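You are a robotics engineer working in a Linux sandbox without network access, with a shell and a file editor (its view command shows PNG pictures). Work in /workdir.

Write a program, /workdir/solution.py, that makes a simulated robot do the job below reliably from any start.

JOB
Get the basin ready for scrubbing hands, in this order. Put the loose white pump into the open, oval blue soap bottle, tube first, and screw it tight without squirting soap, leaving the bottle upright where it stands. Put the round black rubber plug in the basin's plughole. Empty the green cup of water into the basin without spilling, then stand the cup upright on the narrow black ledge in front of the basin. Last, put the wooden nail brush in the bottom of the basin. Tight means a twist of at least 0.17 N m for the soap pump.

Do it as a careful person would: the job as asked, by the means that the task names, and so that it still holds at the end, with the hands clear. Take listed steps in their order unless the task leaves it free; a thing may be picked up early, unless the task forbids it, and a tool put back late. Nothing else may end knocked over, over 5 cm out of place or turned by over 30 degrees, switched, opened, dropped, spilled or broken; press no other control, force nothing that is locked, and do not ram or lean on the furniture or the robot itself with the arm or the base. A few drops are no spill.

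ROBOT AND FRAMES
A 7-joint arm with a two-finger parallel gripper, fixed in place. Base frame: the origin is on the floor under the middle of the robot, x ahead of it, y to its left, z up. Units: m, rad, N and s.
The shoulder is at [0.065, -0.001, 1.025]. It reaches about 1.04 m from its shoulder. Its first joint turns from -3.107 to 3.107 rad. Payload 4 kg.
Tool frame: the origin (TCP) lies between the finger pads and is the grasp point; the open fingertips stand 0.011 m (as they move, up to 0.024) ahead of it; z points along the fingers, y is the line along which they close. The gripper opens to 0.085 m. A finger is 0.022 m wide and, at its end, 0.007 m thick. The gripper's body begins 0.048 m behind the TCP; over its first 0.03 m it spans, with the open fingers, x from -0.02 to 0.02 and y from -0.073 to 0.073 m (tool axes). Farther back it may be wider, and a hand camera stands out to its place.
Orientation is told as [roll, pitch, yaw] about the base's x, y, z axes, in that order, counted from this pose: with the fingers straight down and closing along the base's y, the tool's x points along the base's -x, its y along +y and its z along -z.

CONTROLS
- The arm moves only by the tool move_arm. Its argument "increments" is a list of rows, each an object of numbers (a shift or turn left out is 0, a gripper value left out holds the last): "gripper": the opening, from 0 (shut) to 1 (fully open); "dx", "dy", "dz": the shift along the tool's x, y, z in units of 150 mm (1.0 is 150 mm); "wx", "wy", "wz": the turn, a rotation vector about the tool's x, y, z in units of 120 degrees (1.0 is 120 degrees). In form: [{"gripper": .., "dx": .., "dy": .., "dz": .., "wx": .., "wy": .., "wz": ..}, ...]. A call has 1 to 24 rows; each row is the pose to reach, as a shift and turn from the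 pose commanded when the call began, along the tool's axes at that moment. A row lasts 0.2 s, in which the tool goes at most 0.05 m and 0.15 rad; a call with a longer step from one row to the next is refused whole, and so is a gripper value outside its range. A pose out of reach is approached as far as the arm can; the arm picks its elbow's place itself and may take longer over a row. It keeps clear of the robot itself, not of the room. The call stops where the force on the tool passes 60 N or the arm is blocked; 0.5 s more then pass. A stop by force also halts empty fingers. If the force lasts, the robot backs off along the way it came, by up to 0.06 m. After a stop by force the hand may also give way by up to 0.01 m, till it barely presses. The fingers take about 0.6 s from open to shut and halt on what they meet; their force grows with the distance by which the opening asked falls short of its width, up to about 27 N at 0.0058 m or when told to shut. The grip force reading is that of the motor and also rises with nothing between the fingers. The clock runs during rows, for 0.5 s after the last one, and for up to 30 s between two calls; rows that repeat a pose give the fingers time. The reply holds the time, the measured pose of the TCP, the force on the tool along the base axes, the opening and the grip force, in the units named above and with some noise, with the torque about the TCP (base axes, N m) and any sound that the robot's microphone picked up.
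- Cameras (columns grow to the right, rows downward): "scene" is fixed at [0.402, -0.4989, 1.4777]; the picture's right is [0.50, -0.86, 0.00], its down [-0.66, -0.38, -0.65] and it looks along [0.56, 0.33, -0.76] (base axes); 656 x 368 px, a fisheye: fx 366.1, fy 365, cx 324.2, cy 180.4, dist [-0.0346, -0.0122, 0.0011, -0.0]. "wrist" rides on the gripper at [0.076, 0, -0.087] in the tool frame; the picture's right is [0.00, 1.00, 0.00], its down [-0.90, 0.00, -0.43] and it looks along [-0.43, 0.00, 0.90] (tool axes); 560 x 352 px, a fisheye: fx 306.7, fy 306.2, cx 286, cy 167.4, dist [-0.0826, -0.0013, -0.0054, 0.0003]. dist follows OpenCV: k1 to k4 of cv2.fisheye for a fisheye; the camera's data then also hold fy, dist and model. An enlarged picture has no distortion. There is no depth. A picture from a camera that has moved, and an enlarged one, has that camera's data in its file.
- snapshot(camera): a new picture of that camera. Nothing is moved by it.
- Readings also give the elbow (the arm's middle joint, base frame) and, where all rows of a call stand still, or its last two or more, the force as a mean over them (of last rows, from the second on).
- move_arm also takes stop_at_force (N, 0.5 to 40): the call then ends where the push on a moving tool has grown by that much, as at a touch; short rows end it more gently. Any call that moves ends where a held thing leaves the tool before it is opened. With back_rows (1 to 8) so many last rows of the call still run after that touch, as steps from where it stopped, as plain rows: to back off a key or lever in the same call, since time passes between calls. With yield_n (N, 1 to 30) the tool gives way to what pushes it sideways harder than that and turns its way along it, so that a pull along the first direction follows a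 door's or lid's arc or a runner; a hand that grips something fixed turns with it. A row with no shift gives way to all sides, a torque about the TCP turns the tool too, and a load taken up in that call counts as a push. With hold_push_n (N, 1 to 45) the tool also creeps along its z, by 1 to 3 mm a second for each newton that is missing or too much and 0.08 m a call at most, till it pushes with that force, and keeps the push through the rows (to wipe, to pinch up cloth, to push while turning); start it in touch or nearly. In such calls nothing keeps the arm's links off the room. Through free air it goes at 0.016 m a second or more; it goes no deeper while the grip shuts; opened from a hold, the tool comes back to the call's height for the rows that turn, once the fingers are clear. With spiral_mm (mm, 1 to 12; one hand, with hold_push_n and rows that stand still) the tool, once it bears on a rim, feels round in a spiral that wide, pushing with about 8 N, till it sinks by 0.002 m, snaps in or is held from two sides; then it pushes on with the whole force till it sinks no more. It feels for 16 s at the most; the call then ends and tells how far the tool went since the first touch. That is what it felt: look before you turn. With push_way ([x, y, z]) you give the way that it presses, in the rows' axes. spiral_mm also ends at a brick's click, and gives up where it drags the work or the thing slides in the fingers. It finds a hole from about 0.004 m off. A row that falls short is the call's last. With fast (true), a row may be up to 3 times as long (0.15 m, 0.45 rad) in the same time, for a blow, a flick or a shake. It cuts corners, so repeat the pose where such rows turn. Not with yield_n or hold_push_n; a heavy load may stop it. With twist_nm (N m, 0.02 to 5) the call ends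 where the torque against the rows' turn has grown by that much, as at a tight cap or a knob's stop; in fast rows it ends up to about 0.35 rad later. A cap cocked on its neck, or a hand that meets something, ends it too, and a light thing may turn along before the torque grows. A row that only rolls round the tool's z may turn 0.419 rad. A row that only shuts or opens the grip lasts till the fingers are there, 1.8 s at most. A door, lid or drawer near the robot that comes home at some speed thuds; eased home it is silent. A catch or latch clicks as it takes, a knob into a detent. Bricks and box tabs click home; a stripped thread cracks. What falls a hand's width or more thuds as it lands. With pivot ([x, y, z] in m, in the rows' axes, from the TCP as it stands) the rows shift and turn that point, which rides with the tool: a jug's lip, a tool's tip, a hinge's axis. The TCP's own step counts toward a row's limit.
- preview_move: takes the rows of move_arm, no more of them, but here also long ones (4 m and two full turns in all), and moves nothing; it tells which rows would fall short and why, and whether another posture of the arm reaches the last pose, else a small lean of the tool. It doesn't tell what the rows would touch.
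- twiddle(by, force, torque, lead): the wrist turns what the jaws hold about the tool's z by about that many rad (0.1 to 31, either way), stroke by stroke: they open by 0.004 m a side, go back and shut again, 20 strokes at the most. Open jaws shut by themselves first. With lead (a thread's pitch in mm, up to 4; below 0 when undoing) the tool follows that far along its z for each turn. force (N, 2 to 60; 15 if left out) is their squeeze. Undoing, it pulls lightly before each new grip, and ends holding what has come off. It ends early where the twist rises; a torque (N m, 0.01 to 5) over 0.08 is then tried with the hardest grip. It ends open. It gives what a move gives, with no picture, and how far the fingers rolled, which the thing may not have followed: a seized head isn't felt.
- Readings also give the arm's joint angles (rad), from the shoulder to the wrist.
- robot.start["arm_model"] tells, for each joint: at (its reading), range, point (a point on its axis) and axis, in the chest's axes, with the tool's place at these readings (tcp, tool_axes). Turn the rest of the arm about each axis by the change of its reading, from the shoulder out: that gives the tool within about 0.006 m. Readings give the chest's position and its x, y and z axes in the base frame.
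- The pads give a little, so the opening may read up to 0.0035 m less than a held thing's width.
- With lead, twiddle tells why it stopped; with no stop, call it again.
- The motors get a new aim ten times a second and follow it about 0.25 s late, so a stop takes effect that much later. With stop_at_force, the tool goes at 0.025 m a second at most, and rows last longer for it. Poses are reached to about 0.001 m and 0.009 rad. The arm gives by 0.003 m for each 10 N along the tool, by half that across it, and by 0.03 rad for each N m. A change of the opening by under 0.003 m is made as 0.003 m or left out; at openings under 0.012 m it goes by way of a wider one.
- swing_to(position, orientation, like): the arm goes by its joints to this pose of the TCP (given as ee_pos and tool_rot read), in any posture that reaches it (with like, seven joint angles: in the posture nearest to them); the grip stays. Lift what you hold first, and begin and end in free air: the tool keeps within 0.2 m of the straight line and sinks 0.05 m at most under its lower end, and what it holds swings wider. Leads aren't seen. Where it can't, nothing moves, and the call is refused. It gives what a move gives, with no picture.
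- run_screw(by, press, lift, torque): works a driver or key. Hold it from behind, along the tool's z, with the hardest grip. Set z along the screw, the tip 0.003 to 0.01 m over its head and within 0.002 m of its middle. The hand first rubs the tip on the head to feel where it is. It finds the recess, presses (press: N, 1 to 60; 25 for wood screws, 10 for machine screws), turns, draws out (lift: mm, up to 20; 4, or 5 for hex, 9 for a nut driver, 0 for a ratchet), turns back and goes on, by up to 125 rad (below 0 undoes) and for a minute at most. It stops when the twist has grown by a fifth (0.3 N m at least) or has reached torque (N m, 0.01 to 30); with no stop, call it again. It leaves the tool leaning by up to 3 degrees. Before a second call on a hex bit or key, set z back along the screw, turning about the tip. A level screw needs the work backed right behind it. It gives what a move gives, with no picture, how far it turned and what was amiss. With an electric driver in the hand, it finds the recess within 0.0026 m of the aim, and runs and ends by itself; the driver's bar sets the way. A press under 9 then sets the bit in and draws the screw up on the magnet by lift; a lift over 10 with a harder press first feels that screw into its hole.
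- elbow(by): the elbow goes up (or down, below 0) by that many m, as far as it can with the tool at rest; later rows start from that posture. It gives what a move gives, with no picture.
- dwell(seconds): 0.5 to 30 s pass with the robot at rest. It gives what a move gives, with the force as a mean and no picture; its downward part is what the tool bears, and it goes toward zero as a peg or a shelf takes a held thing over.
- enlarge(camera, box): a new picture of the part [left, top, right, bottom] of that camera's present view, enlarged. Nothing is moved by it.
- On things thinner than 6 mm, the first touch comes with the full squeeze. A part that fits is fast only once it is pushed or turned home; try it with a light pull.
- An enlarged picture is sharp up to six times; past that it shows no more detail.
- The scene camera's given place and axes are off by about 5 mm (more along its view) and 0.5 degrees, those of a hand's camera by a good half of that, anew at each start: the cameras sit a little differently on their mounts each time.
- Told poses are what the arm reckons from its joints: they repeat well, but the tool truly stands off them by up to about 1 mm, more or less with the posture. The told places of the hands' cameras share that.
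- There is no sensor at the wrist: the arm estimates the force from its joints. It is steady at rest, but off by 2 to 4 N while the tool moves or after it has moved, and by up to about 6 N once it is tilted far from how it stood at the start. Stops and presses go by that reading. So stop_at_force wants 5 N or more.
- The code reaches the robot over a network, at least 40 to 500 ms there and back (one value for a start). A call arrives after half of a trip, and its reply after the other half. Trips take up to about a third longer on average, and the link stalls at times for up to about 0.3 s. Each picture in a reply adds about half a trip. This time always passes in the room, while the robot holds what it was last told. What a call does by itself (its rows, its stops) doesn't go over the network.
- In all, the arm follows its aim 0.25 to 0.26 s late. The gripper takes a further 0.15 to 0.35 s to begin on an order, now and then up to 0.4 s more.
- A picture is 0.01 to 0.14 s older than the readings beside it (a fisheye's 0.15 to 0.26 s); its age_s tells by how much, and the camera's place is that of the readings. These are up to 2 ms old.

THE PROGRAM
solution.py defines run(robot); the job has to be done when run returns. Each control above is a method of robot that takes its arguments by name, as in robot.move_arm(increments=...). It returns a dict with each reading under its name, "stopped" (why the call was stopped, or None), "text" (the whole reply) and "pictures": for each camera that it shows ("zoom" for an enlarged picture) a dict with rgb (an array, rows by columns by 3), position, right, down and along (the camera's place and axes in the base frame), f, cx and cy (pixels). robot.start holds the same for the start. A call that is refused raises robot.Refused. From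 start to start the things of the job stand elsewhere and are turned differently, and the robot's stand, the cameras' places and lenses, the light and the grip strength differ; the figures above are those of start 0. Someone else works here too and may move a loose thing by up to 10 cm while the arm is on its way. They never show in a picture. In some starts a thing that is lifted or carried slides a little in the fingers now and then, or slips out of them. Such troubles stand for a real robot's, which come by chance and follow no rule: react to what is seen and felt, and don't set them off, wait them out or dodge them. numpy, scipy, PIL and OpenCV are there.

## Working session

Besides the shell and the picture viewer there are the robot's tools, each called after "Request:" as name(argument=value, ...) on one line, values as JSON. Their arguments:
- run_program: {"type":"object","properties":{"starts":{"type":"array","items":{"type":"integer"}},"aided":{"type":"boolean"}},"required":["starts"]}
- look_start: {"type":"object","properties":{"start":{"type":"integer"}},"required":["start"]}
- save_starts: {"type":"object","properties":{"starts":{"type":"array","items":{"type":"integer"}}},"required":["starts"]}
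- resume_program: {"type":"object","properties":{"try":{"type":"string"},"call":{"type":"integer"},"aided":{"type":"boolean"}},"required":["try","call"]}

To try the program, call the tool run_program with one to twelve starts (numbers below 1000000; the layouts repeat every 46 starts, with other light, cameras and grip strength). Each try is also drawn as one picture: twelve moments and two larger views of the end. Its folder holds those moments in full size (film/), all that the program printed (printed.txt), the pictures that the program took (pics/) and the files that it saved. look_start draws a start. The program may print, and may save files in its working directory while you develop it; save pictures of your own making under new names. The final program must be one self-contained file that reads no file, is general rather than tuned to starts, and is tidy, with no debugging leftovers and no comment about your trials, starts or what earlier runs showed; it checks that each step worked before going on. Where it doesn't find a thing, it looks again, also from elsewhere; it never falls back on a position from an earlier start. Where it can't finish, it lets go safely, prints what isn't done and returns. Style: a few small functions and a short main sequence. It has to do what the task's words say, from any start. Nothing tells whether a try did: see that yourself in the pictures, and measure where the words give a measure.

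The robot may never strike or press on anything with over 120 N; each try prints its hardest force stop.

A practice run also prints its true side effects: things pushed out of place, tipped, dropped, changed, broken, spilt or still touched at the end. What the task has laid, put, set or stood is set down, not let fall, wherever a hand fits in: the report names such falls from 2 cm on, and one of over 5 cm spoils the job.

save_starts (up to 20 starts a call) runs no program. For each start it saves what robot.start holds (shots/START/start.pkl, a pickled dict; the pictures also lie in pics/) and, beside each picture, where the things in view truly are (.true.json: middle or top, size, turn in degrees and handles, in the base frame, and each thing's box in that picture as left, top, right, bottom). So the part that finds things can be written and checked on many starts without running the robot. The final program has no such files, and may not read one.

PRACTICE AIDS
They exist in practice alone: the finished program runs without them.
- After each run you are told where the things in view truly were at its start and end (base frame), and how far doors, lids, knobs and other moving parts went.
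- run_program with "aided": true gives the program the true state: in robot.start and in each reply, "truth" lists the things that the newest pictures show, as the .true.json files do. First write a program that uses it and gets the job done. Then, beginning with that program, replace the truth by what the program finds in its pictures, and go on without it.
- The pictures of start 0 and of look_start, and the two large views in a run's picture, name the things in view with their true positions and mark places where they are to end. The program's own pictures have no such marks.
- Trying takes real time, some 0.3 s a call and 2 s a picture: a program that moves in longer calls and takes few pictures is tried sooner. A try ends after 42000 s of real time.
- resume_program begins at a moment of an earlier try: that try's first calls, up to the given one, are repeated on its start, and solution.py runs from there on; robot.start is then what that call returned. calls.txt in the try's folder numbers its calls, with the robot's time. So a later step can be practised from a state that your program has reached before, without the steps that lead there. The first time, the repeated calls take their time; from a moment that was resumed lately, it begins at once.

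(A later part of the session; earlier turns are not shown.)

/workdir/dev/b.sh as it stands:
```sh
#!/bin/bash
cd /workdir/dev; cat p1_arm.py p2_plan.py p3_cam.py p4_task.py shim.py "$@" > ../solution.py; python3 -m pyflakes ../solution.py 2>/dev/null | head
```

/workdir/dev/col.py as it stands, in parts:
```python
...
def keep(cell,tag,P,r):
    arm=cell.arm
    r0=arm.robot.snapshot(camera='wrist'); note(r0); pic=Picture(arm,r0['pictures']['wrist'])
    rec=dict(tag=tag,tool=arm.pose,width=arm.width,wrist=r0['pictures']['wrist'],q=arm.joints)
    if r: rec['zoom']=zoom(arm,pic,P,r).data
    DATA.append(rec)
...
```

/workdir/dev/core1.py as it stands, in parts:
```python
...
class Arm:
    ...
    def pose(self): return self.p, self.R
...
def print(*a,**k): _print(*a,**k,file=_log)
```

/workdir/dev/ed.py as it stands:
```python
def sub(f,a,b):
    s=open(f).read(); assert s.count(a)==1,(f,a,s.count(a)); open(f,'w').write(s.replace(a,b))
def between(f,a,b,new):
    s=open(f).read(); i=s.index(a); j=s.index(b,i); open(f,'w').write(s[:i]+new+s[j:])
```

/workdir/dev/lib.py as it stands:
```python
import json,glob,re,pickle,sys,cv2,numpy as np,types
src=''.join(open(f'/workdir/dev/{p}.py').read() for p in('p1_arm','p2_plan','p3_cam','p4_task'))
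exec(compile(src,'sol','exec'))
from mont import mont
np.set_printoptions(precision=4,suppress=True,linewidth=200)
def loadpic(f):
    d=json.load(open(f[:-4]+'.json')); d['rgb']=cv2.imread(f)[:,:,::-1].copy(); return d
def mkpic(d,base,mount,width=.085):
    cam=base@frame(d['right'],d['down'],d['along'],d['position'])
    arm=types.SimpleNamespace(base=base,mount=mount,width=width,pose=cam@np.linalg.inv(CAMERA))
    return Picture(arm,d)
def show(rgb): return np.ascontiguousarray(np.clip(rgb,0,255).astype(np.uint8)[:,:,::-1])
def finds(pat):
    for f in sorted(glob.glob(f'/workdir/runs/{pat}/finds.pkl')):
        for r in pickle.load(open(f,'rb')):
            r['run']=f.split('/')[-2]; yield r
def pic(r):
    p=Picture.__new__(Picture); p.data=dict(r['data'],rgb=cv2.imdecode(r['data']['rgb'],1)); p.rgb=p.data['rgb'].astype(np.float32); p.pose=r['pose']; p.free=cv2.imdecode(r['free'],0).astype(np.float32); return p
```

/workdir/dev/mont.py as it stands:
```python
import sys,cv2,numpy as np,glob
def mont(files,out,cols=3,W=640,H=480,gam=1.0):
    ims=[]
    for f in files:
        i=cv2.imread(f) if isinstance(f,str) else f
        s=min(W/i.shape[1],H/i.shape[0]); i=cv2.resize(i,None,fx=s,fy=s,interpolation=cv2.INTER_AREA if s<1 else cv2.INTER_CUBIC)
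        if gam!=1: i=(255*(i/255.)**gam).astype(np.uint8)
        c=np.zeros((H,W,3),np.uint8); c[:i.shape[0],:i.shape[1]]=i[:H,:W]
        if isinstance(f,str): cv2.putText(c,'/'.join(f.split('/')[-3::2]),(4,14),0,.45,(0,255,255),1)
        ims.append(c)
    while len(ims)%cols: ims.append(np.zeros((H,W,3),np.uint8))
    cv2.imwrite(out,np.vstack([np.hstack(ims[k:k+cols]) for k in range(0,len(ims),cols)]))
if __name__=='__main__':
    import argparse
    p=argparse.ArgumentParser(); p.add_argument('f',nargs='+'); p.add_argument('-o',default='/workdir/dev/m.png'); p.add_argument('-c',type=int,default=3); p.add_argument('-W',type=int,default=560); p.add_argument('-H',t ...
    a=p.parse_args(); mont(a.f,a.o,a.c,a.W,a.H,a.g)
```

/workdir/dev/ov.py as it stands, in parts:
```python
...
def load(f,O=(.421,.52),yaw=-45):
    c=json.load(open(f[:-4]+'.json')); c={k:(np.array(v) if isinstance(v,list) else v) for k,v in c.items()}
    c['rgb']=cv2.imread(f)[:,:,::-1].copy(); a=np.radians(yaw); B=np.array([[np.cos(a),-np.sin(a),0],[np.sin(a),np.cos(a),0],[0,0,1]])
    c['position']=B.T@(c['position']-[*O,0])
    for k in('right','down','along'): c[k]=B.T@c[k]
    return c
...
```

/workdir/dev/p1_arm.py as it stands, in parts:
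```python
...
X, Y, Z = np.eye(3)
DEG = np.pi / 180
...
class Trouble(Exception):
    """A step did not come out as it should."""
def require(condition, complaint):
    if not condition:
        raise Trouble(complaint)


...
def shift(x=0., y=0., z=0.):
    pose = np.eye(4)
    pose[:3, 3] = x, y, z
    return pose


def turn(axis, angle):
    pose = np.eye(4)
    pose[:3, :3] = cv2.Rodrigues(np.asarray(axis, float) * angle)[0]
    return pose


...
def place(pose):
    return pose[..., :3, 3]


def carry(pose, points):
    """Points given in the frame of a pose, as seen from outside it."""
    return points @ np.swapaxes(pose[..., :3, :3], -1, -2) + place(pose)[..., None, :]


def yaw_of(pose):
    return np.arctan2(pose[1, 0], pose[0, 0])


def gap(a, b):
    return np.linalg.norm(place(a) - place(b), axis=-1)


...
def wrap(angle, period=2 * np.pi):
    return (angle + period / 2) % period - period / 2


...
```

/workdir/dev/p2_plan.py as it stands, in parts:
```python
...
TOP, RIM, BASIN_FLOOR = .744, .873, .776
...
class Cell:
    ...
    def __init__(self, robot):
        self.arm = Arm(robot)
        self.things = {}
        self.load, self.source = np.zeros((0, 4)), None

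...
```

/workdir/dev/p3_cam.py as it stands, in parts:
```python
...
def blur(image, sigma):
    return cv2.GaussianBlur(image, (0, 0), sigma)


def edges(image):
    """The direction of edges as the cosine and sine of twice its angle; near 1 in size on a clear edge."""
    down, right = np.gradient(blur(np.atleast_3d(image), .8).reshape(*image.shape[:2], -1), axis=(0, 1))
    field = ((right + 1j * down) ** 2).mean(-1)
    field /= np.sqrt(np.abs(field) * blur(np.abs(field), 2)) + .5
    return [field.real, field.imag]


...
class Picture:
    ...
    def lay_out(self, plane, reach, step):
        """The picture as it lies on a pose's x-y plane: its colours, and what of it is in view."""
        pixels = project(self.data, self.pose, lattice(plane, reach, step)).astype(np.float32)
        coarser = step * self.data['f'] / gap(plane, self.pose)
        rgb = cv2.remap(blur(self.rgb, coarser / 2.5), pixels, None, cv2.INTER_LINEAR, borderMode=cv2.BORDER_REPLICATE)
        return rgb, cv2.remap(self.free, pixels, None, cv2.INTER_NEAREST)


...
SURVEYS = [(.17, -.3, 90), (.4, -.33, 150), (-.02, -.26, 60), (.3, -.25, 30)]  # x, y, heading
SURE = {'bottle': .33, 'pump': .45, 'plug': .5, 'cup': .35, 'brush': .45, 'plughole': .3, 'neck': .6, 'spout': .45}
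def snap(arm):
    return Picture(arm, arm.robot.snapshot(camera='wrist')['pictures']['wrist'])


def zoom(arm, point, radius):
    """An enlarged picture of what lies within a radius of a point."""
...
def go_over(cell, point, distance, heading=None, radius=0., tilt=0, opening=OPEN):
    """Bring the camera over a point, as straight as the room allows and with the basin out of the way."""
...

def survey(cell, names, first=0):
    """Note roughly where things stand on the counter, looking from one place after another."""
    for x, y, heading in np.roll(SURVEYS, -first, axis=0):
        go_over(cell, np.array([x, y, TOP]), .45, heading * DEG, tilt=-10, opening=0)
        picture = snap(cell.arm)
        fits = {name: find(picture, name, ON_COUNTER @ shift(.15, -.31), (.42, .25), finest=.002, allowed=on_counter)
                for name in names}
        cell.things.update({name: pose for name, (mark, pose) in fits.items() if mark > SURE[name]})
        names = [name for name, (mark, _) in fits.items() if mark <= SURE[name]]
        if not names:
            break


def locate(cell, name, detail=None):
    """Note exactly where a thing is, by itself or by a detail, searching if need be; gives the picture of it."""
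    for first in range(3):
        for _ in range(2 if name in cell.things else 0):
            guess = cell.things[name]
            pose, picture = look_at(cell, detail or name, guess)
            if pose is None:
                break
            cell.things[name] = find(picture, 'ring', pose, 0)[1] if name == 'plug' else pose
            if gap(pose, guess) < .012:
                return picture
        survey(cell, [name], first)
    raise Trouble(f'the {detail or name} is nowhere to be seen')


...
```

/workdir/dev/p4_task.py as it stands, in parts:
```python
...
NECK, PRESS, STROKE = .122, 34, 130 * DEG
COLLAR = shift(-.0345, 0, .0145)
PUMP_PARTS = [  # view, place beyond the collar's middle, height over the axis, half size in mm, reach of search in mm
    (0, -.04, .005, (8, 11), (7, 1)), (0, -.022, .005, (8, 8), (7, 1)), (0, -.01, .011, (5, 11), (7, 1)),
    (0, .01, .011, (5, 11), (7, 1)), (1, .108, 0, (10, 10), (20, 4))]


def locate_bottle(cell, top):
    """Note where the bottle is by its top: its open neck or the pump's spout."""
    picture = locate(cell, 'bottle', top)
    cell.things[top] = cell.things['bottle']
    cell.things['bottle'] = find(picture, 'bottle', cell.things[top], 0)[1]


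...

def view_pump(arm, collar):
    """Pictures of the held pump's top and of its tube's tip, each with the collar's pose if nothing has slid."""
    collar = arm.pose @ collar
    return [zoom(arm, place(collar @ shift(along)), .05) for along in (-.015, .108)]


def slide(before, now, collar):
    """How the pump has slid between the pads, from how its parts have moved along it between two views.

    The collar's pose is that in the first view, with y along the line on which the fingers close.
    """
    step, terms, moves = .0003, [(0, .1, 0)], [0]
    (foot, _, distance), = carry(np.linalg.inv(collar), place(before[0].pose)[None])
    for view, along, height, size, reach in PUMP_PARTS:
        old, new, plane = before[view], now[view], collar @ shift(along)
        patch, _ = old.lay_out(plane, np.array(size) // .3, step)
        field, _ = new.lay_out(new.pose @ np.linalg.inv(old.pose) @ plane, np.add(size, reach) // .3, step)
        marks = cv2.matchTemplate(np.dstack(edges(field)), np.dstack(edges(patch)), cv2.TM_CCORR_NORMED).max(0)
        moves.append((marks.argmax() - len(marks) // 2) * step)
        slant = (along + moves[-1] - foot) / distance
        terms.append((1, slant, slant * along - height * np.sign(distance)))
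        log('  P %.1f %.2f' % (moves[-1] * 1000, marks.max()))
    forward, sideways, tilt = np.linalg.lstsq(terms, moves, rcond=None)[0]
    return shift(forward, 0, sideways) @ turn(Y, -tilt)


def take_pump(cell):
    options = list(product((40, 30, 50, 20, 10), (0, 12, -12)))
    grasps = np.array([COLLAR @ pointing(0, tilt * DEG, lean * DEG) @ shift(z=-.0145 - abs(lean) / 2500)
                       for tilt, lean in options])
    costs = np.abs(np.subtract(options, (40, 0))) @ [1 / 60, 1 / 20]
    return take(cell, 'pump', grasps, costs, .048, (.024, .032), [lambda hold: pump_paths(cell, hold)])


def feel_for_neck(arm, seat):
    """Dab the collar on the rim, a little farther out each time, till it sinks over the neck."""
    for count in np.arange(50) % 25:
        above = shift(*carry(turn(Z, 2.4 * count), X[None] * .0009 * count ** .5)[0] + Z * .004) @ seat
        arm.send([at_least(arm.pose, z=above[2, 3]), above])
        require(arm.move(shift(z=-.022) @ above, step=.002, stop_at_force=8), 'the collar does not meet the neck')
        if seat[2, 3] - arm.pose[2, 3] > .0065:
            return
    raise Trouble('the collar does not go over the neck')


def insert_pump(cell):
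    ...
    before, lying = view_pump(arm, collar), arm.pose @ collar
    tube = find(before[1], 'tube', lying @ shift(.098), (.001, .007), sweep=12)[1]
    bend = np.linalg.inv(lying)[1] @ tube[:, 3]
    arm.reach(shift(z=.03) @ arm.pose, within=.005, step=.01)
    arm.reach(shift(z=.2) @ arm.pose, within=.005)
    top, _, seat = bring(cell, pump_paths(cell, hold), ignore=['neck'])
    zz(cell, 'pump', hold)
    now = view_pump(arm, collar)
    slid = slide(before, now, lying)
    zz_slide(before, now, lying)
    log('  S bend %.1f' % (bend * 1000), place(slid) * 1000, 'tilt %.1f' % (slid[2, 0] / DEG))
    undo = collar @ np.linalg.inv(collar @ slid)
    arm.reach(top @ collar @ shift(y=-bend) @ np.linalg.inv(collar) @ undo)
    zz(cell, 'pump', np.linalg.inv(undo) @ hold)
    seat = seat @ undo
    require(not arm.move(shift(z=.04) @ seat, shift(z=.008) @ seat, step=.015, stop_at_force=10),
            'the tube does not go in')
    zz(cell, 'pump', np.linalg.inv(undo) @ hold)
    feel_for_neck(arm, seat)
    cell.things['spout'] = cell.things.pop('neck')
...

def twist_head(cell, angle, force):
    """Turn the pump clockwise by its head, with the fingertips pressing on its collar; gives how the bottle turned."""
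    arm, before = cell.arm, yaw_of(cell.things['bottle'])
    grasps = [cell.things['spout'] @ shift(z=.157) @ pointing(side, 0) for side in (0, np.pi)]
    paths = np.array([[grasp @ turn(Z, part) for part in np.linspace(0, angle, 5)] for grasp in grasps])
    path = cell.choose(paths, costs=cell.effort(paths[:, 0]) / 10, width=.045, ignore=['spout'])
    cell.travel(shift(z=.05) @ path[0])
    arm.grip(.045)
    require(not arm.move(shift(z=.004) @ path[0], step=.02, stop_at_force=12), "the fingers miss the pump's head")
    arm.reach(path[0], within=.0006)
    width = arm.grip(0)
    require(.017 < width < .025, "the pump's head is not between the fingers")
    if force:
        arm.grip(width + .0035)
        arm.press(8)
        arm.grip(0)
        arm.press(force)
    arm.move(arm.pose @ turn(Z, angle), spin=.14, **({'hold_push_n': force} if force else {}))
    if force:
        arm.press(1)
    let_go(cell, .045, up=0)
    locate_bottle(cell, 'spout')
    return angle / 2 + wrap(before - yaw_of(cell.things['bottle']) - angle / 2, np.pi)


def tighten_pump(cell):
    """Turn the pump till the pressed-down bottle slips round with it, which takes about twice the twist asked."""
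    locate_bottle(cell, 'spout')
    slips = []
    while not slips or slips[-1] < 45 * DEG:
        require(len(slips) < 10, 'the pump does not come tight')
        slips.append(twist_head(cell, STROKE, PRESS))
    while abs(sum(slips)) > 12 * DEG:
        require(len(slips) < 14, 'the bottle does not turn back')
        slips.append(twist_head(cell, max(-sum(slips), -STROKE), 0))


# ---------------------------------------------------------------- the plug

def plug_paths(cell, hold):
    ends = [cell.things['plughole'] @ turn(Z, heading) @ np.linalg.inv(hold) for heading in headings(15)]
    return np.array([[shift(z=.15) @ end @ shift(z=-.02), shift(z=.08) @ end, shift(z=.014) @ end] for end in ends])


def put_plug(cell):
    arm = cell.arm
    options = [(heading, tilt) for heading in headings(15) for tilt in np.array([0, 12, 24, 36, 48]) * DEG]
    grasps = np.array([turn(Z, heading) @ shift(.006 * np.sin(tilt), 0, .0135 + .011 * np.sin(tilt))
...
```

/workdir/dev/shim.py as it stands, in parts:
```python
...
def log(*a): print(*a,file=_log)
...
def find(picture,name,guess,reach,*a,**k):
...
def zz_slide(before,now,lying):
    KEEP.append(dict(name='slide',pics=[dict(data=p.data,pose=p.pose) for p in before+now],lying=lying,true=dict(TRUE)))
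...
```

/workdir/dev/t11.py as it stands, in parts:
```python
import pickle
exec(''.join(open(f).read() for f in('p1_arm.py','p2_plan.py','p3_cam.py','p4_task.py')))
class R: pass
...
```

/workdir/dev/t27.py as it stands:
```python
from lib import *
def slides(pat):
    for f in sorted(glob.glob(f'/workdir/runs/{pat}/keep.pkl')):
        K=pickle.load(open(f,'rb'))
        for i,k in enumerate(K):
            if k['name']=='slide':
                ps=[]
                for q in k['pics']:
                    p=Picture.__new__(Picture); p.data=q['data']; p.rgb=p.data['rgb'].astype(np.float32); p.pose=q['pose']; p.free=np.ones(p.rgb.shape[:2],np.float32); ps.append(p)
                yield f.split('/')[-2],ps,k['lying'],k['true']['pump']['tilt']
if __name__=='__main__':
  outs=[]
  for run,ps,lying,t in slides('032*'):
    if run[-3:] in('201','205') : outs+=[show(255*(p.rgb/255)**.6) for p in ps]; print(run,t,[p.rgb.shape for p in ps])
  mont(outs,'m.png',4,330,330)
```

View /workdir/dev/m.png

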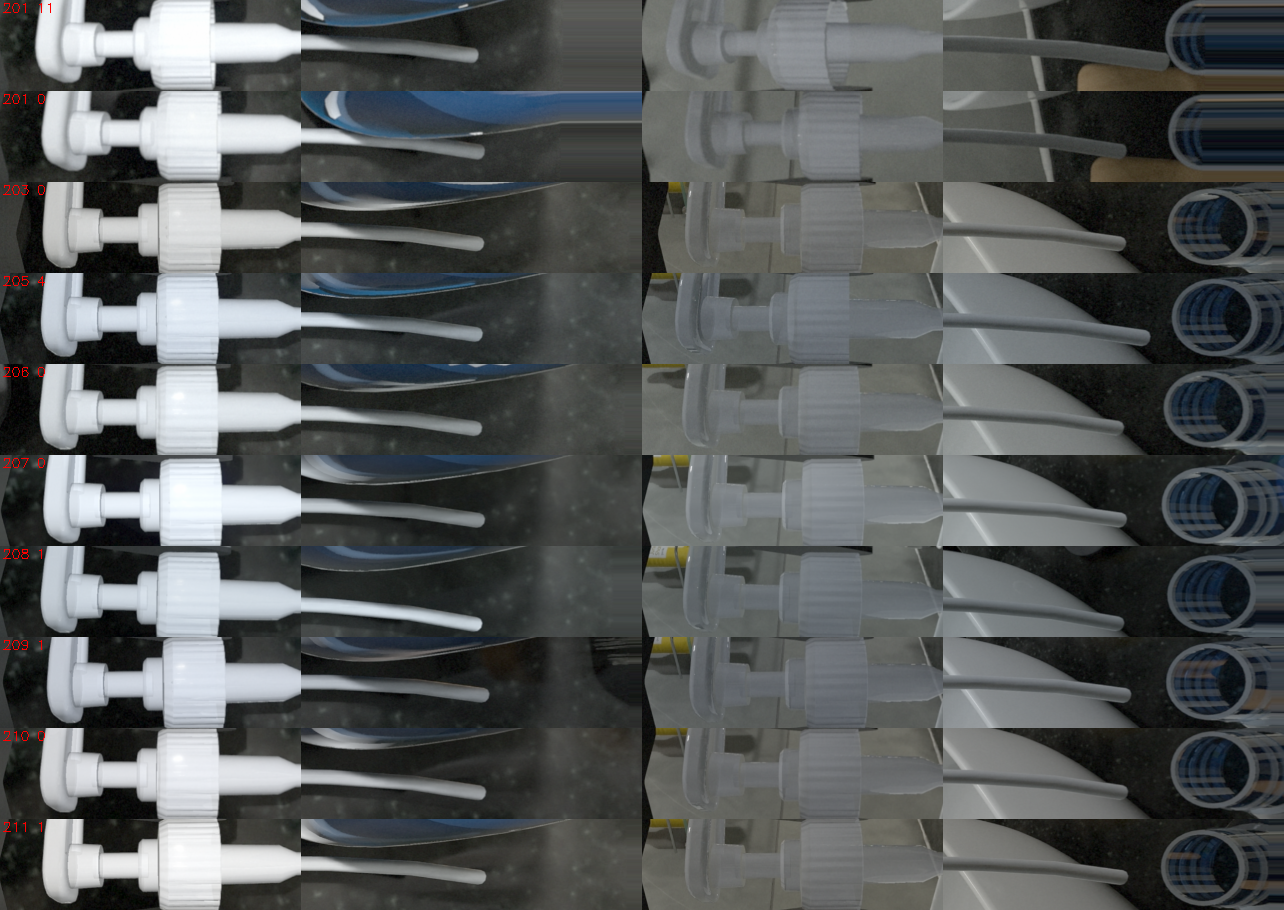

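```bash
cd /workdir/dev && cat > t29.py <<'E'
from t27 import *
def tip_of(picture,plane):
    step=.0003
    rgb,_=picture.lay_out(plane,(130,45),step)
    along=-edges(rgb)[0]            # edges that run along x
    out=[]
    sides=np.minimum(blur(along,1.5)[:-15],blur(along,1.5)[15:])
    kernel=np.r_[np.ones(25),-np.ones(25)][None]/25
    marks=cv2.filter2D(np.maximum(sides,0),-1,kernel)[:,25:-25]
    row,col=np.unravel_index(marks.argmax(),marks.shape)
    prof=marks.max(0); far=np.abs(np.arange(len(prof))-col)>25
    return (col+25-130-.5)*step*1000,(row+7.5-45)*step*1000,marks.max(),prof[far].max()
for run,ps,lying,t in slides('032*'):
    old,new=ps[1],ps[3]; plane=lying@shift(.108)
    a=tip_of(old,plane); b=tip_of(new,new.pose@np.linalg.inv(old.pose)@plane)
    print(run,t,np.round(a,2),np.round(b,2),'%.1f'%(b[0]-a[0]))
E
python3 t29.py
```

```text
032_start201 11 [1.05 2.55 0.78 0.73] [-26.85   0.15   0.69   0.51] -27.9
032_start201 0 [3.15 4.35 0.8  0.55] [-4.35  2.85  0.64  0.59] -7.5
032_start203 0 [2.85 4.65 0.75 0.72] [2.55 4.35 0.56 0.54] -0.3
032_start205 4 [2.25 4.35 0.74 0.62] [9.75 5.55 0.66 0.63] 7.5
032_start206 0 [1.95 5.25 0.77 0.62] [31.35  7.05  0.61  0.59] 29.4
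032_start207 0 [3.15 5.55 0.75 0.65] [31.35 10.95  0.68  0.57] 28.2
032_start208 1 [-19.35  -8.55   0.66   0.58] [-3.45  7.95  0.55  0.51] 15.9
032_start209 1 [4.35 3.45 0.79 0.68] [4.05 3.45 0.72 0.6 ] -0.3
032_start210 0 [2.85 5.25 0.73 0.57] [2.55 4.95 0.57 0.48] -0.3
032_start211 1 [3.75 3.45 0.67 0.64] [3.15 3.45 0.68 0.68] -0.6
```

```bash
cd /workdir/dev && cat > t29.py <<'E'
from t27 import *
def ed(image,floor):
    down, right = np.gradient(blur(np.atleast_3d(image), .8).reshape(*image.shape[:2], -1), axis=(0, 1))
    field = ((right + 1j * down) ** 2).mean(-1)
    field /= np.sqrt(np.abs(field) * blur(np.abs(field), 2)) + floor
    return np.dstack([field.real, field.imag]).astype(np.float32)
S=list(slides('032*'))
for step,floor,size,side in [(.0003,.5,(10,10),0),(.0003,.5,(8,4.5),4),(.0003,3,(8,4.5),4),(.0005,.5,(8,4.5),4),(.0005,3,(8,4.5),4),(.0005,10,(8,4.5),4),(.0005,3,(5,4.5),4),(.0007,3,(7,5),4),(.0007,10,(7,5),4)]:
  out=[]
  for run,ps,lying,t in S:
    old,new=ps[1],ps[3]
    tube = find(old, 'tube', lying @ shift(.098), (.001, .007), sweep=12)[1]
    bend = np.linalg.inv(lying)[1] @ tube[:, 3]
    plane=lying@shift(.110,bend+.001 if side else 0)
    patch,_=old.lay_out(plane,np.array(size)//(step*1000),step)
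    field,_=new.lay_out(new.pose@np.linalg.inv(old.pose)@plane,np.add(size,(22,4))//(step*1000),step)
    marks=cv2.matchTemplate(ed(field,floor),ed(patch,floor),cv2.TM_CCORR_NORMED).max(0)
    i=marks.argmax(); far=np.abs(np.arange(len(marks))-i)*step>.004
    out.append('%5.1f %.2f/%.2f'%((i-len(marks)//2)*step*1000,marks[i],marks[far].max()))
  print(step,floor,size,'|'.join(out).replace('0.','.'))
E
python3 t29.py
```

```text
0.0003 0.5 (10, 10) -14.1 .23/.21| -.3 .26/.22|  .0 .35/.28| -4.2 .28/.27| -.3 .29/.25|  .0 .40/.33|  .0 .37/.31|  .0 .45/.39| -.3 .42/.37|  .0 .38/.34
0.0003 0.5 (8, 4.5) -17.7 .32/.31| -.3 .46/.43|  .0 .60/.48|  7.8 .53/.47| -.3 .50/.43|  .0 .65/.51|  .0 .65/.50|  .0 .69/.57|  .0 .65/.56|  .0 .65/.56
0.0003 3 (8, 4.5) -12.6 .36/.33| -.3 .51/.48|  .0 .72/.52|  7.8 .66/.50|  .0 .63/.49|  .0 .73/.53|  .0 .76/.54|  .0 .77/.60|  .0 .74/.59|  .0 .75/.59
0.0005 0.5 (8, 4.5) -13.5 .41/.38| -.5 .52/.47|  .0 .63/.50|  7.5 .60/.50|  .0 .57/.44|  .0 .67/.52|  .0 .67/.51|  .0 .67/.57|  .0 .66/.52|  .0 .62/.59
0.0005 3 (8, 4.5) -12.5 .43/.39| -.5 .53/.49|  .0 .70/.52|  7.5 .65/.50|  .0 .65/.47|  .0 .72/.53|  .0 .75/.52|  .0 .72/.58|  .0 .71/.54|  .0 .68/.59
0.0005 10 (8, 4.5)  -9.5 .41/.39| -.5 .52/.48|  .0 .73/.53|  7.5 .66/.49|  .0 .69/.48|  .0 .75/.53|  .0 .76/.52|  .0 .74/.58|  .0 .73/.55|  .0 .70/.58
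0.0005 3 (5, 4.5) -11.5 .39/.37| -.5 .59/.50|  .0 .68/.50|  7.5 .69/.46|  .0 .62/.41|  .0 .70/.50|  .0 .71/.47|  .0 .76/.58|  .0 .69/.53|  .0 .73/.56
0.0007 3 (7, 5) -12.6 .48/.45| -.7 .54/.48|  .0 .69/.49|  7.7 .71/.49|  .0 .64/.43|  .0 .69/.49|  .0 .73/.48|  .0 .69/.55|  .0 .68/.51|  .0 .68/.56
0.0007 10 (7, 5) -11.9 .46/.44|  .0 .53/.49|  .0 .71/.50|  7.7 .72/.48|  .0 .67/.44|  .0 .71/.49|  .0 .74/.48|  .0 .70/.56|  .0 .69/.51|  .0 .70/.55
```

```bash
cd /workdir/dev && cat > t29.py <<'E'
from t27 import *
def ed(image,floor):
    down, right = np.gradient(blur(np.atleast_3d(image), .8).reshape(*image.shape[:2], -1), axis=(0, 1))
    field = ((right + 1j * down) ** 2).mean(-1)
    field /= np.sqrt(np.abs(field) * blur(np.abs(field), 2)) + floor
    return np.dstack([field.real, field.imag]).astype(np.float32)
S=list(slides('032*'))
for step,floor,size,side in [(.0004,.5,(8,4.5),4),(.0004,3,(8,4.5),4),(.0005,.5,(6,4),4),(.0005,3,(6,4),4),(.0005,10,(8,4.5),4),(.0005,3,(5,4.5),4),(.0007,3,(7,5),4)]:
  out=[]
  for run,ps,lying,t in S:
    old,new=ps[1],ps[3]
    tube = find(old, 'tube', lying @ shift(.098), (.001, .007), sweep=12)[1]
    bend = np.linalg.inv(lying)[1] @ tube[:, 3]
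    plane=lying@shift(.110,bend+.001 if side else 0)
    field,_=new.lay_out(new.pose@np.linalg.inv(old.pose)@plane,np.add(size,(22,5))//(step*1000),step)
    M=[]
    for sc in (.85,1,1.12,1.25,1.4):
        patch,_=old.lay_out(plane,np.array(size)//(step*1000),step/sc)
        M.append(cv2.matchTemplate(ed(field,floor),ed(patch,floor),cv2.TM_CCORR_NORMED).max(0))
    marks=np.max(M,0)
    i=marks.argmax(); far=np.abs(np.arange(len(marks))-i)*step>.004
    out.append('%5.1f %.2f/%.2f %d'%((i-len(marks)//2)*step*1000,marks[i],marks[far].max(),np.argmax(M,0)[i]))
  print(step,floor,size,'|'.join(out).replace('0.','.'))
run,ps,lying,t=S[0]
plane=lying@shift(.11)
a,_=ps[1].lay_out(plane,(200,80),.00015); b,_=ps[3].lay_out(ps[3].pose@np.linalg.inv(ps[1].pose)@plane,(200,80),.00015)
cv2.imwrite('m.png',show(255*(np.vstack([a,b])/255)**.6))
E
python3 t29.py
```

```text
0.0004 0.5 (8, 4.5) -12.8 .47/.44 3| -.8 .55/.48 3|  .0 .64/.51 1|  7.6 .62/.50 2| -.4 .55/.46 1|  .0 .67/.51 1| -.4 .69/.55 3| -.4 .71/.61 2|  .0 .66/.59 1| -.4 .66/.59 2
0.0004 3 (8, 4.5) -11.6 .51/.46 3| -.8 .59/.52 3|  .0 .71/.53 1|  7.6 .72/.53 2|  .0 .65/.51 1|  .0 .73/.53 1|  .0 .76/.56 1|  .0 .76/.60 1|  .0 .73/.59 1| -.4 .72/.59 2
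0.0005 0.5 (6, 4) -11.5 .48/.45 3| -1.0 .67/.56 3|  .0 .67/.53 1|  7.5 .72/.54 3|  .0 .60/.49 1|  .0 .70/.54 1| -.5 .80/.53 4| -.5 .76/.63 2|  .0 .70/.57 1| -.5 .71/.61 2
0.0005 3 (6, 4) -11.0 .51/.45 3| -.5 .69/.58 2|  .0 .71/.54 1|  7.5 .77/.54 3|  .0 .67/.51 0|  .0 .73/.55 1| -.5 .82/.53 4| -.5 .77/.62 2|  .0 .73/.58 1| -.5 .73/.61 2
0.0005 10 (8, 4.5) -1.5 .52/.47 3| -1.0 .62/.54 4|  .0 .73/.53 1|  7.5 .72/.56 3|  .0 .69/.54 1|  .0 .75/.54 1| -.5 .76/.54 4| -.5 .74/.59 2|  .0 .73/.59 1| -.5 .71/.58 2
0.0005 3 (5, 4.5) -11.5 .48/.44 3| -1.0 .70/.54 3|  .0 .68/.53 1|  7.5 .79/.52 3|  .0 .64/.48 0|  .0 .70/.53 1| -.5 .77/.50 4| -.5 .77/.60 2|  .0 .69/.57 1|  .0 .74/.59 2
0.0007 3 (7, 5) -11.2 .50/.45 3| -1.4 .64/.53 4|  .0 .69/.51 1|  7.7 .72/.53 0|  .0 .64/.50 1|  .0 .69/.54 0| -.7 .76/.55 4|  .0 .69/.59 1| -.7 .68/.58 2| -.7 .69/.59 3
```

View /workdir/dev/m.png

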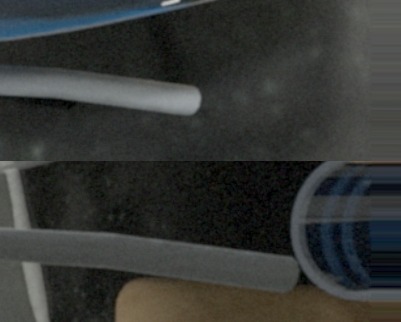

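```bash
cd /workdir/dev && python3 - <<'E'
from ed import *
between('p4_task.py','PUMP_PARTS = [','def locate_bottle','''PUMP_PARTS = [  # view, place beyond the collar's middle, height over the axis, half size in mm, reach of search in mm
    (0, -.04, .005, (8, 11), (8, 1)), (0, -.022, .005, (8, 8), (8, 1)), (0, .01, .011, (5, 11), (8, 1)),
    (1, .11, 0, (6, 4), (22, 5))]


''')
between('p4_task.py','def view_pump','def take_pump','''def view_pump(arm, collar):
    """Pictures of the held pump's top and of its tube's tip."""
    return [zoom(arm, place(arm.pose @ collar @ shift(along)), .05) for along in (-.015, .108)]


def drift(old, new, plane, size, reach, step=.4):
    """How well a patch of a held thing is found again in a later picture, and how far along x it has moved."""
    field, _ = new.lay_out(new.pose @ np.linalg.inv(old.pose) @ plane, np.add(size, reach) // step, step / 1000)
    patches = [old.lay_out(plane, np.array(size) // step, step / 1000 / scale)[0] for scale in (.85, 1, 1.2)]
    marks = np.max([cv2.matchTemplate(np.dstack(edges(field)), np.dstack(edges(patch)), cv2.TM_CCORR_NORMED)
                    for patch in patches], axis=(0, 1))
    return marks.max(), (marks.argmax() - len(marks) // 2) * step / 1000


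def slide(before, now, collar, bend):
    """How the pump has slid between the pads since the views before, in which its collar had this pose."""
    terms, moves = [(0, .1, 0)], [0]
    (foot, _, distance), = carry(np.linalg.inv(collar), place(before[0].pose)[None])
    for view, along, height, size, reach in PUMP_PARTS:
        mark, move = drift(before[view], now[view], collar @ shift(along, view * bend), size, reach)
        slant = (along + move - foot) / distance
        terms.append((1, slant, slant * along - height * np.sign(distance)))
        moves.append(move)
        log('  P %.1f %.2f' % (move * 1000, mark))
    if np.median(np.abs(moves[1:-1])) < .0007 and (mark < .6 or abs(move) < .001):
        return np.eye(4)
    require(mark > .6, 'the pump has slid too far in the fingers')
    forward, sideways, tilt = np.linalg.lstsq(terms, moves, rcond=None)[0]
    return shift(forward, 0, sideways) @ turn(Y, -tilt)


''')
sub('p4_task.py','''    slid = slide(before, now, lying)
    zz_slide(before, now, lying)
''','''    zz_slide(before, now, lying)
    slid = slide(before, now, lying, bend)
''')
E
cat > t30.py <<'E'
from t27 import *
import lib
lib.log=lambda *a: print(*a,end='')
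for run,ps,lying,t in slides(sys.argv[1]):
    tube = find(ps[1], 'tube', lying @ shift(.098), (.001, .007), sweep=12)[1]
    bend = np.linalg.inv(lying)[1] @ tube[:, 3]
    try: s=slide(ps[:2],ps[2:],lying,bend); print('  ',run,t,(place(s)*1000).round(1),'%.1f'%(s[2,0]/DEG))
    except Trouble as e: print('  ',run,t,e)
E
python3 t30.py '032*'
```

```text
  P -3.6 0.44  P -4.4 0.44  P -2.4 0.49  P -12.8 0.43   032_start201 11 the pump has slid too far in the fingers
  P 0.0 0.55  P 0.0 0.55  P -0.4 0.53  P -0.8 0.57   032_start201 0 [0. 0. 0.] 0.0
  P 0.0 0.50  P 0.0 0.53  P 0.4 0.49  P -0.4 0.73   032_start203 0 [0. 0. 0.] 0.0
  P -2.4 0.37  P -2.8 0.56  P -3.2 0.62  P 8.0 0.68   032_start205 4 [-2.5  0.  -1.4] -4.9
  P 0.0 0.58  P 0.0 0.62  P 0.4 0.60  P -0.4 0.70   032_start206 0 [0. 0. 0.] 0.0
  P 0.0 0.52  P 0.0 0.61  P 0.4 0.63  P -0.4 0.77   032_start207 0 [0. 0. 0.] 0.0
  P 0.0 0.53  P 0.0 0.58  P 0.4 0.56  P -0.4 0.71   032_start208 1 [0. 0. 0.] 0.0
  P 0.0 0.47  P -0.4 0.55  P 0.4 0.59  P -0.8 0.79   032_start209 1 [0. 0. 0.] 0.0
  P 0.0 0.55  P 0.0 0.58  P 0.4 0.62  P -0.4 0.83   032_start210 0 [0. 0. 0.] 0.0
  P 0.0 0.51  P -0.4 0.55  P 0.4 0.54  P 0.0 0.76   032_start211 1 [0. 0. 0.] 0.0
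```

```bash
cd /workdir/dev && cat > t31.py <<'E'
from lib import *
outs=[]
for f in sorted(glob.glob('/workdir/runs/032*/keep.pkl')):
    K=pickle.load(open(f,'rb'))
    for i,k in enumerate(K):
        if k['name']=='slide':
            r=K[i-1]; p=mkpic(r['wrist'],r['base'],r['mount'],r['width'])
            res=[]
            for n in('neck','bottle'):
              for g in(r['things'][n],shift(.04,-.02)@r['things'][n]):
                m,P=find(p,n,g,.02,sweep=18,finest=.001); res.append('%s %.2f %.1f'%(n,m,gap(P,g)*1000))
            print(f.split('/')[-2],res); outs.append(show(p.rgb))
mont(outs[:4],'m.png',2,560,352)
E
python3 t31.py
```

```text
032_start201 ['neck 0.00 8.7', 'neck 0.00 28.5', 'bottle 0.00 34.4', 'bottle 0.00 34.4']
032_start201 ['neck 0.01 21.7', 'neck 0.00 28.5', 'bottle 0.00 34.4', 'bottle 0.00 34.4']
032_start203 ['neck 0.17 2.1', 'neck 0.21 21.5', 'bottle 0.00 12.3', 'bottle 0.00 31.4']
032_start205 ['neck 0.25 3.7', 'neck 0.19 28.1', 'bottle 0.00 11.2', 'bottle 0.02 31.6']
032_start206 ['neck 0.23 1.5', 'neck 0.20 12.3', 'bottle 0.00 19.1', 'bottle 0.00 13.9']
032_start207 ['neck 0.41 1.0', 'neck 0.41 23.7', 'bottle 0.00 29.7', 'bottle 0.04 30.6']
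032_start208 ['neck 0.17 19.3', 'neck 0.27 23.7', 'bottle 0.00 16.9', 'bottle 0.00 21.1']
032_start209 ['neck 0.21 0.7', 'neck 0.14 20.2', 'bottle 0.00 22.8', 'bottle 0.00 2.3']
032_start210 ['neck 0.29 1.5', 'neck 0.20 19.5', 'bottle 0.00 11.1', 'bottle 0.02 29.0']
032_start211 ['neck 0.28 0.7', 'neck 0.20 10.5', 'bottle 0.00 19.2', 'bottle 0.01 31.7']
```

View /workdir/dev/m.png

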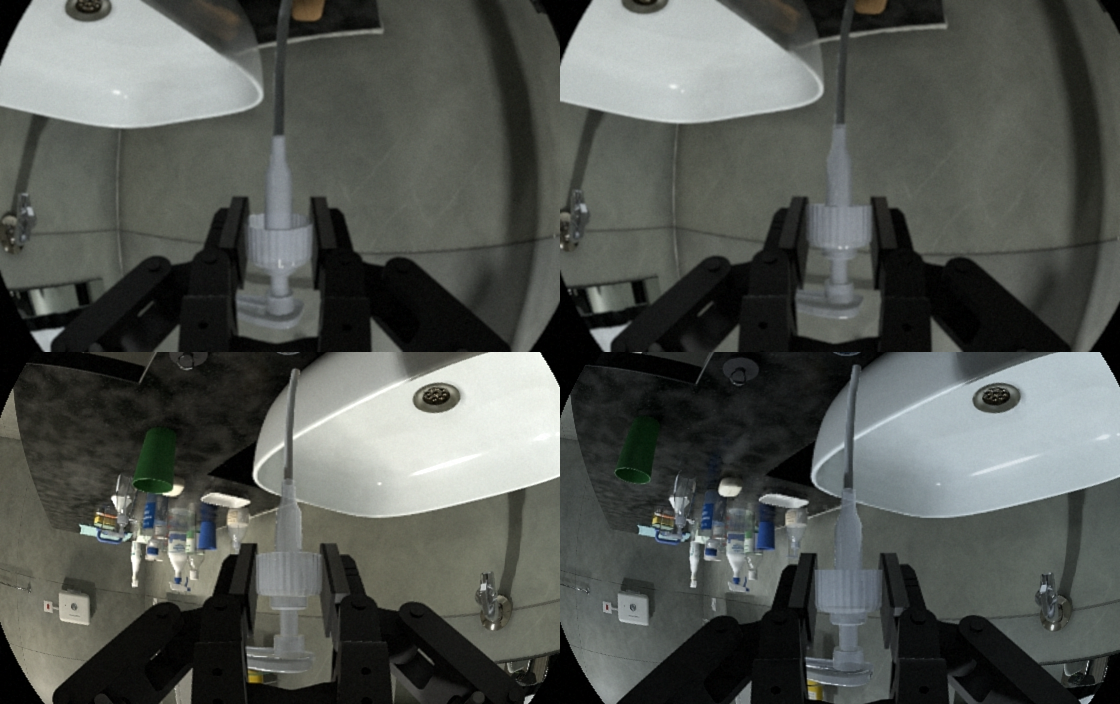

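```bash
cd /workdir/dev && python3 - <<'E'
from ed import *
sub('p4_task.py','''    for count in np.arange(50) % 25:
        above = shift(*carry(turn(Z, 2.4 * count), X[None] * .0009 * count ** .5)[0] + Z * .004) @ seat
''','''    for count in range(60):
        above = shift(*turn(Z, 2.4 * count)[:2, 0] * .00075 * (count % 30) ** .5, .004) @ seat
''')
between('p4_task.py','def twist_head','    grasps = [','''def locate_spout(cell, twist=0.):
    """Note where bottle and spout point, keeping count of the bottle's turns; gives the angle between them."""
    locate_bottle(cell, 'spout')
    bottle = yaw_of(cell.things['bottle'])
    likely = cell.bottle_yaws[-1] - twist / 2 if cell.bottle_yaws else bottle
    cell.bottle_yaws.append(likely + wrap(bottle - likely, np.pi))
    return yaw_of(cell.things['spout']) - bottle


def twist_head(cell, angle, force):
    """Turn the pump clockwise by its head, with the fingertips pressing on its collar by some force."""
    arm = cell.arm
''')
between('p4_task.py',"    locate_bottle(cell, 'spout')\n    return angle","# ---------------------------------------------------------------- the plug",'''

def tighten_pump(cell):
    """Turn the pump till the pressed-down bottle slips round with it, which takes about twice the twist asked."""
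    locate_spout(cell)
    yaws = cell.bottle_yaws
    for _ in range(10):
        twist_head(cell, STROKE, PRESS)
        tight = locate_spout(cell, STROKE)
        if yaws[-2] - yaws[-1] > 45 * DEG:
            break
    require(yaws[-2] - yaws[-1] > 45 * DEG, 'the pump does not come tight')
    for _ in range(5):
        back = np.clip(yaws[-1] - yaws[0], -STROKE, STROKE)
        if abs(back) < 12 * DEG:
            return
        twist_head(cell, back, 0)
        require(abs(wrap(locate_spout(cell, back) - tight, np.pi)) < 15 * DEG, 'the pump has come loose again')
    raise Trouble('the bottle does not turn back')


''')
sub('p2_plan.py',"        self.things = {}\n","        self.things, self.bottle_yaws = {}, []\n")
between('p3_cam.py','def survey(','def locate(','''def in_basin(x, y, _):
    return (np.abs(x) < .17) & (np.abs(y) < .12)


def survey(cell, names, first=0):
    """Note roughly where things are, looking from one place after another and at last into the basin."""
    for x, y, heading in [*np.roll(SURVEYS, -first, axis=0), (0, -.04, 90)]:
        go_over(cell, np.array([x, y, TOP]), .45, heading * DEG, tilt=-10, opening=0)
        picture = snap(cell.arm)
        middle, allowed = (shift(.15, -.31, TOP), on_counter) if y < -.2 else (shift(z=BASIN_FLOOR), in_basin)
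        fits = {name: find(picture, name, middle, (.42, .25), finest=.002, allowed=allowed) for name in names}
        cell.things.update({name: pose for name, (mark, pose) in fits.items() if mark > SURE[name]})
        names = [name for name, (mark, _) in fits.items() if mark <= SURE[name]]
        if not names:
            break


''')
E
sed -n '/^def twist_head/,/^def tighten/p' p4_task.py; ./b.sh
```

```text
def twist_head(cell, angle, force):
    """Turn the pump clockwise by its head, with the fingertips pressing on its collar by some force."""
    arm = cell.arm
    grasps = [cell.things['spout'] @ shift(z=.157) @ pointing(side, 0) for side in (0, np.pi)]
    paths = np.array([[grasp @ turn(Z, part) for part in np.linspace(0, angle, 5)] for grasp in grasps])
    path = cell.choose(paths, costs=cell.effort(paths[:, 0]) / 10, width=.045, ignore=['spout'])
    cell.travel(shift(z=.05) @ path[0])
    arm.grip(.045)
    require(not arm.move(shift(z=.004) @ path[0], step=.02, stop_at_force=12), "the fingers miss the pump's head")
    arm.reach(path[0], within=.0006)
    width = arm.grip(0)
    require(.017 < width < .025, "the pump's head is not between the fingers")
    if force:
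        arm.grip(width + .0035)
        arm.press(8)
        arm.grip(0)
        arm.press(force)
    arm.move(arm.pose @ turn(Z, angle), spin=.14, **({'hold_push_n': force} if force else {}))
    if force:
        arm.press(1)
    let_go(cell, .045, up=0)


def tighten_pump(cell):
```

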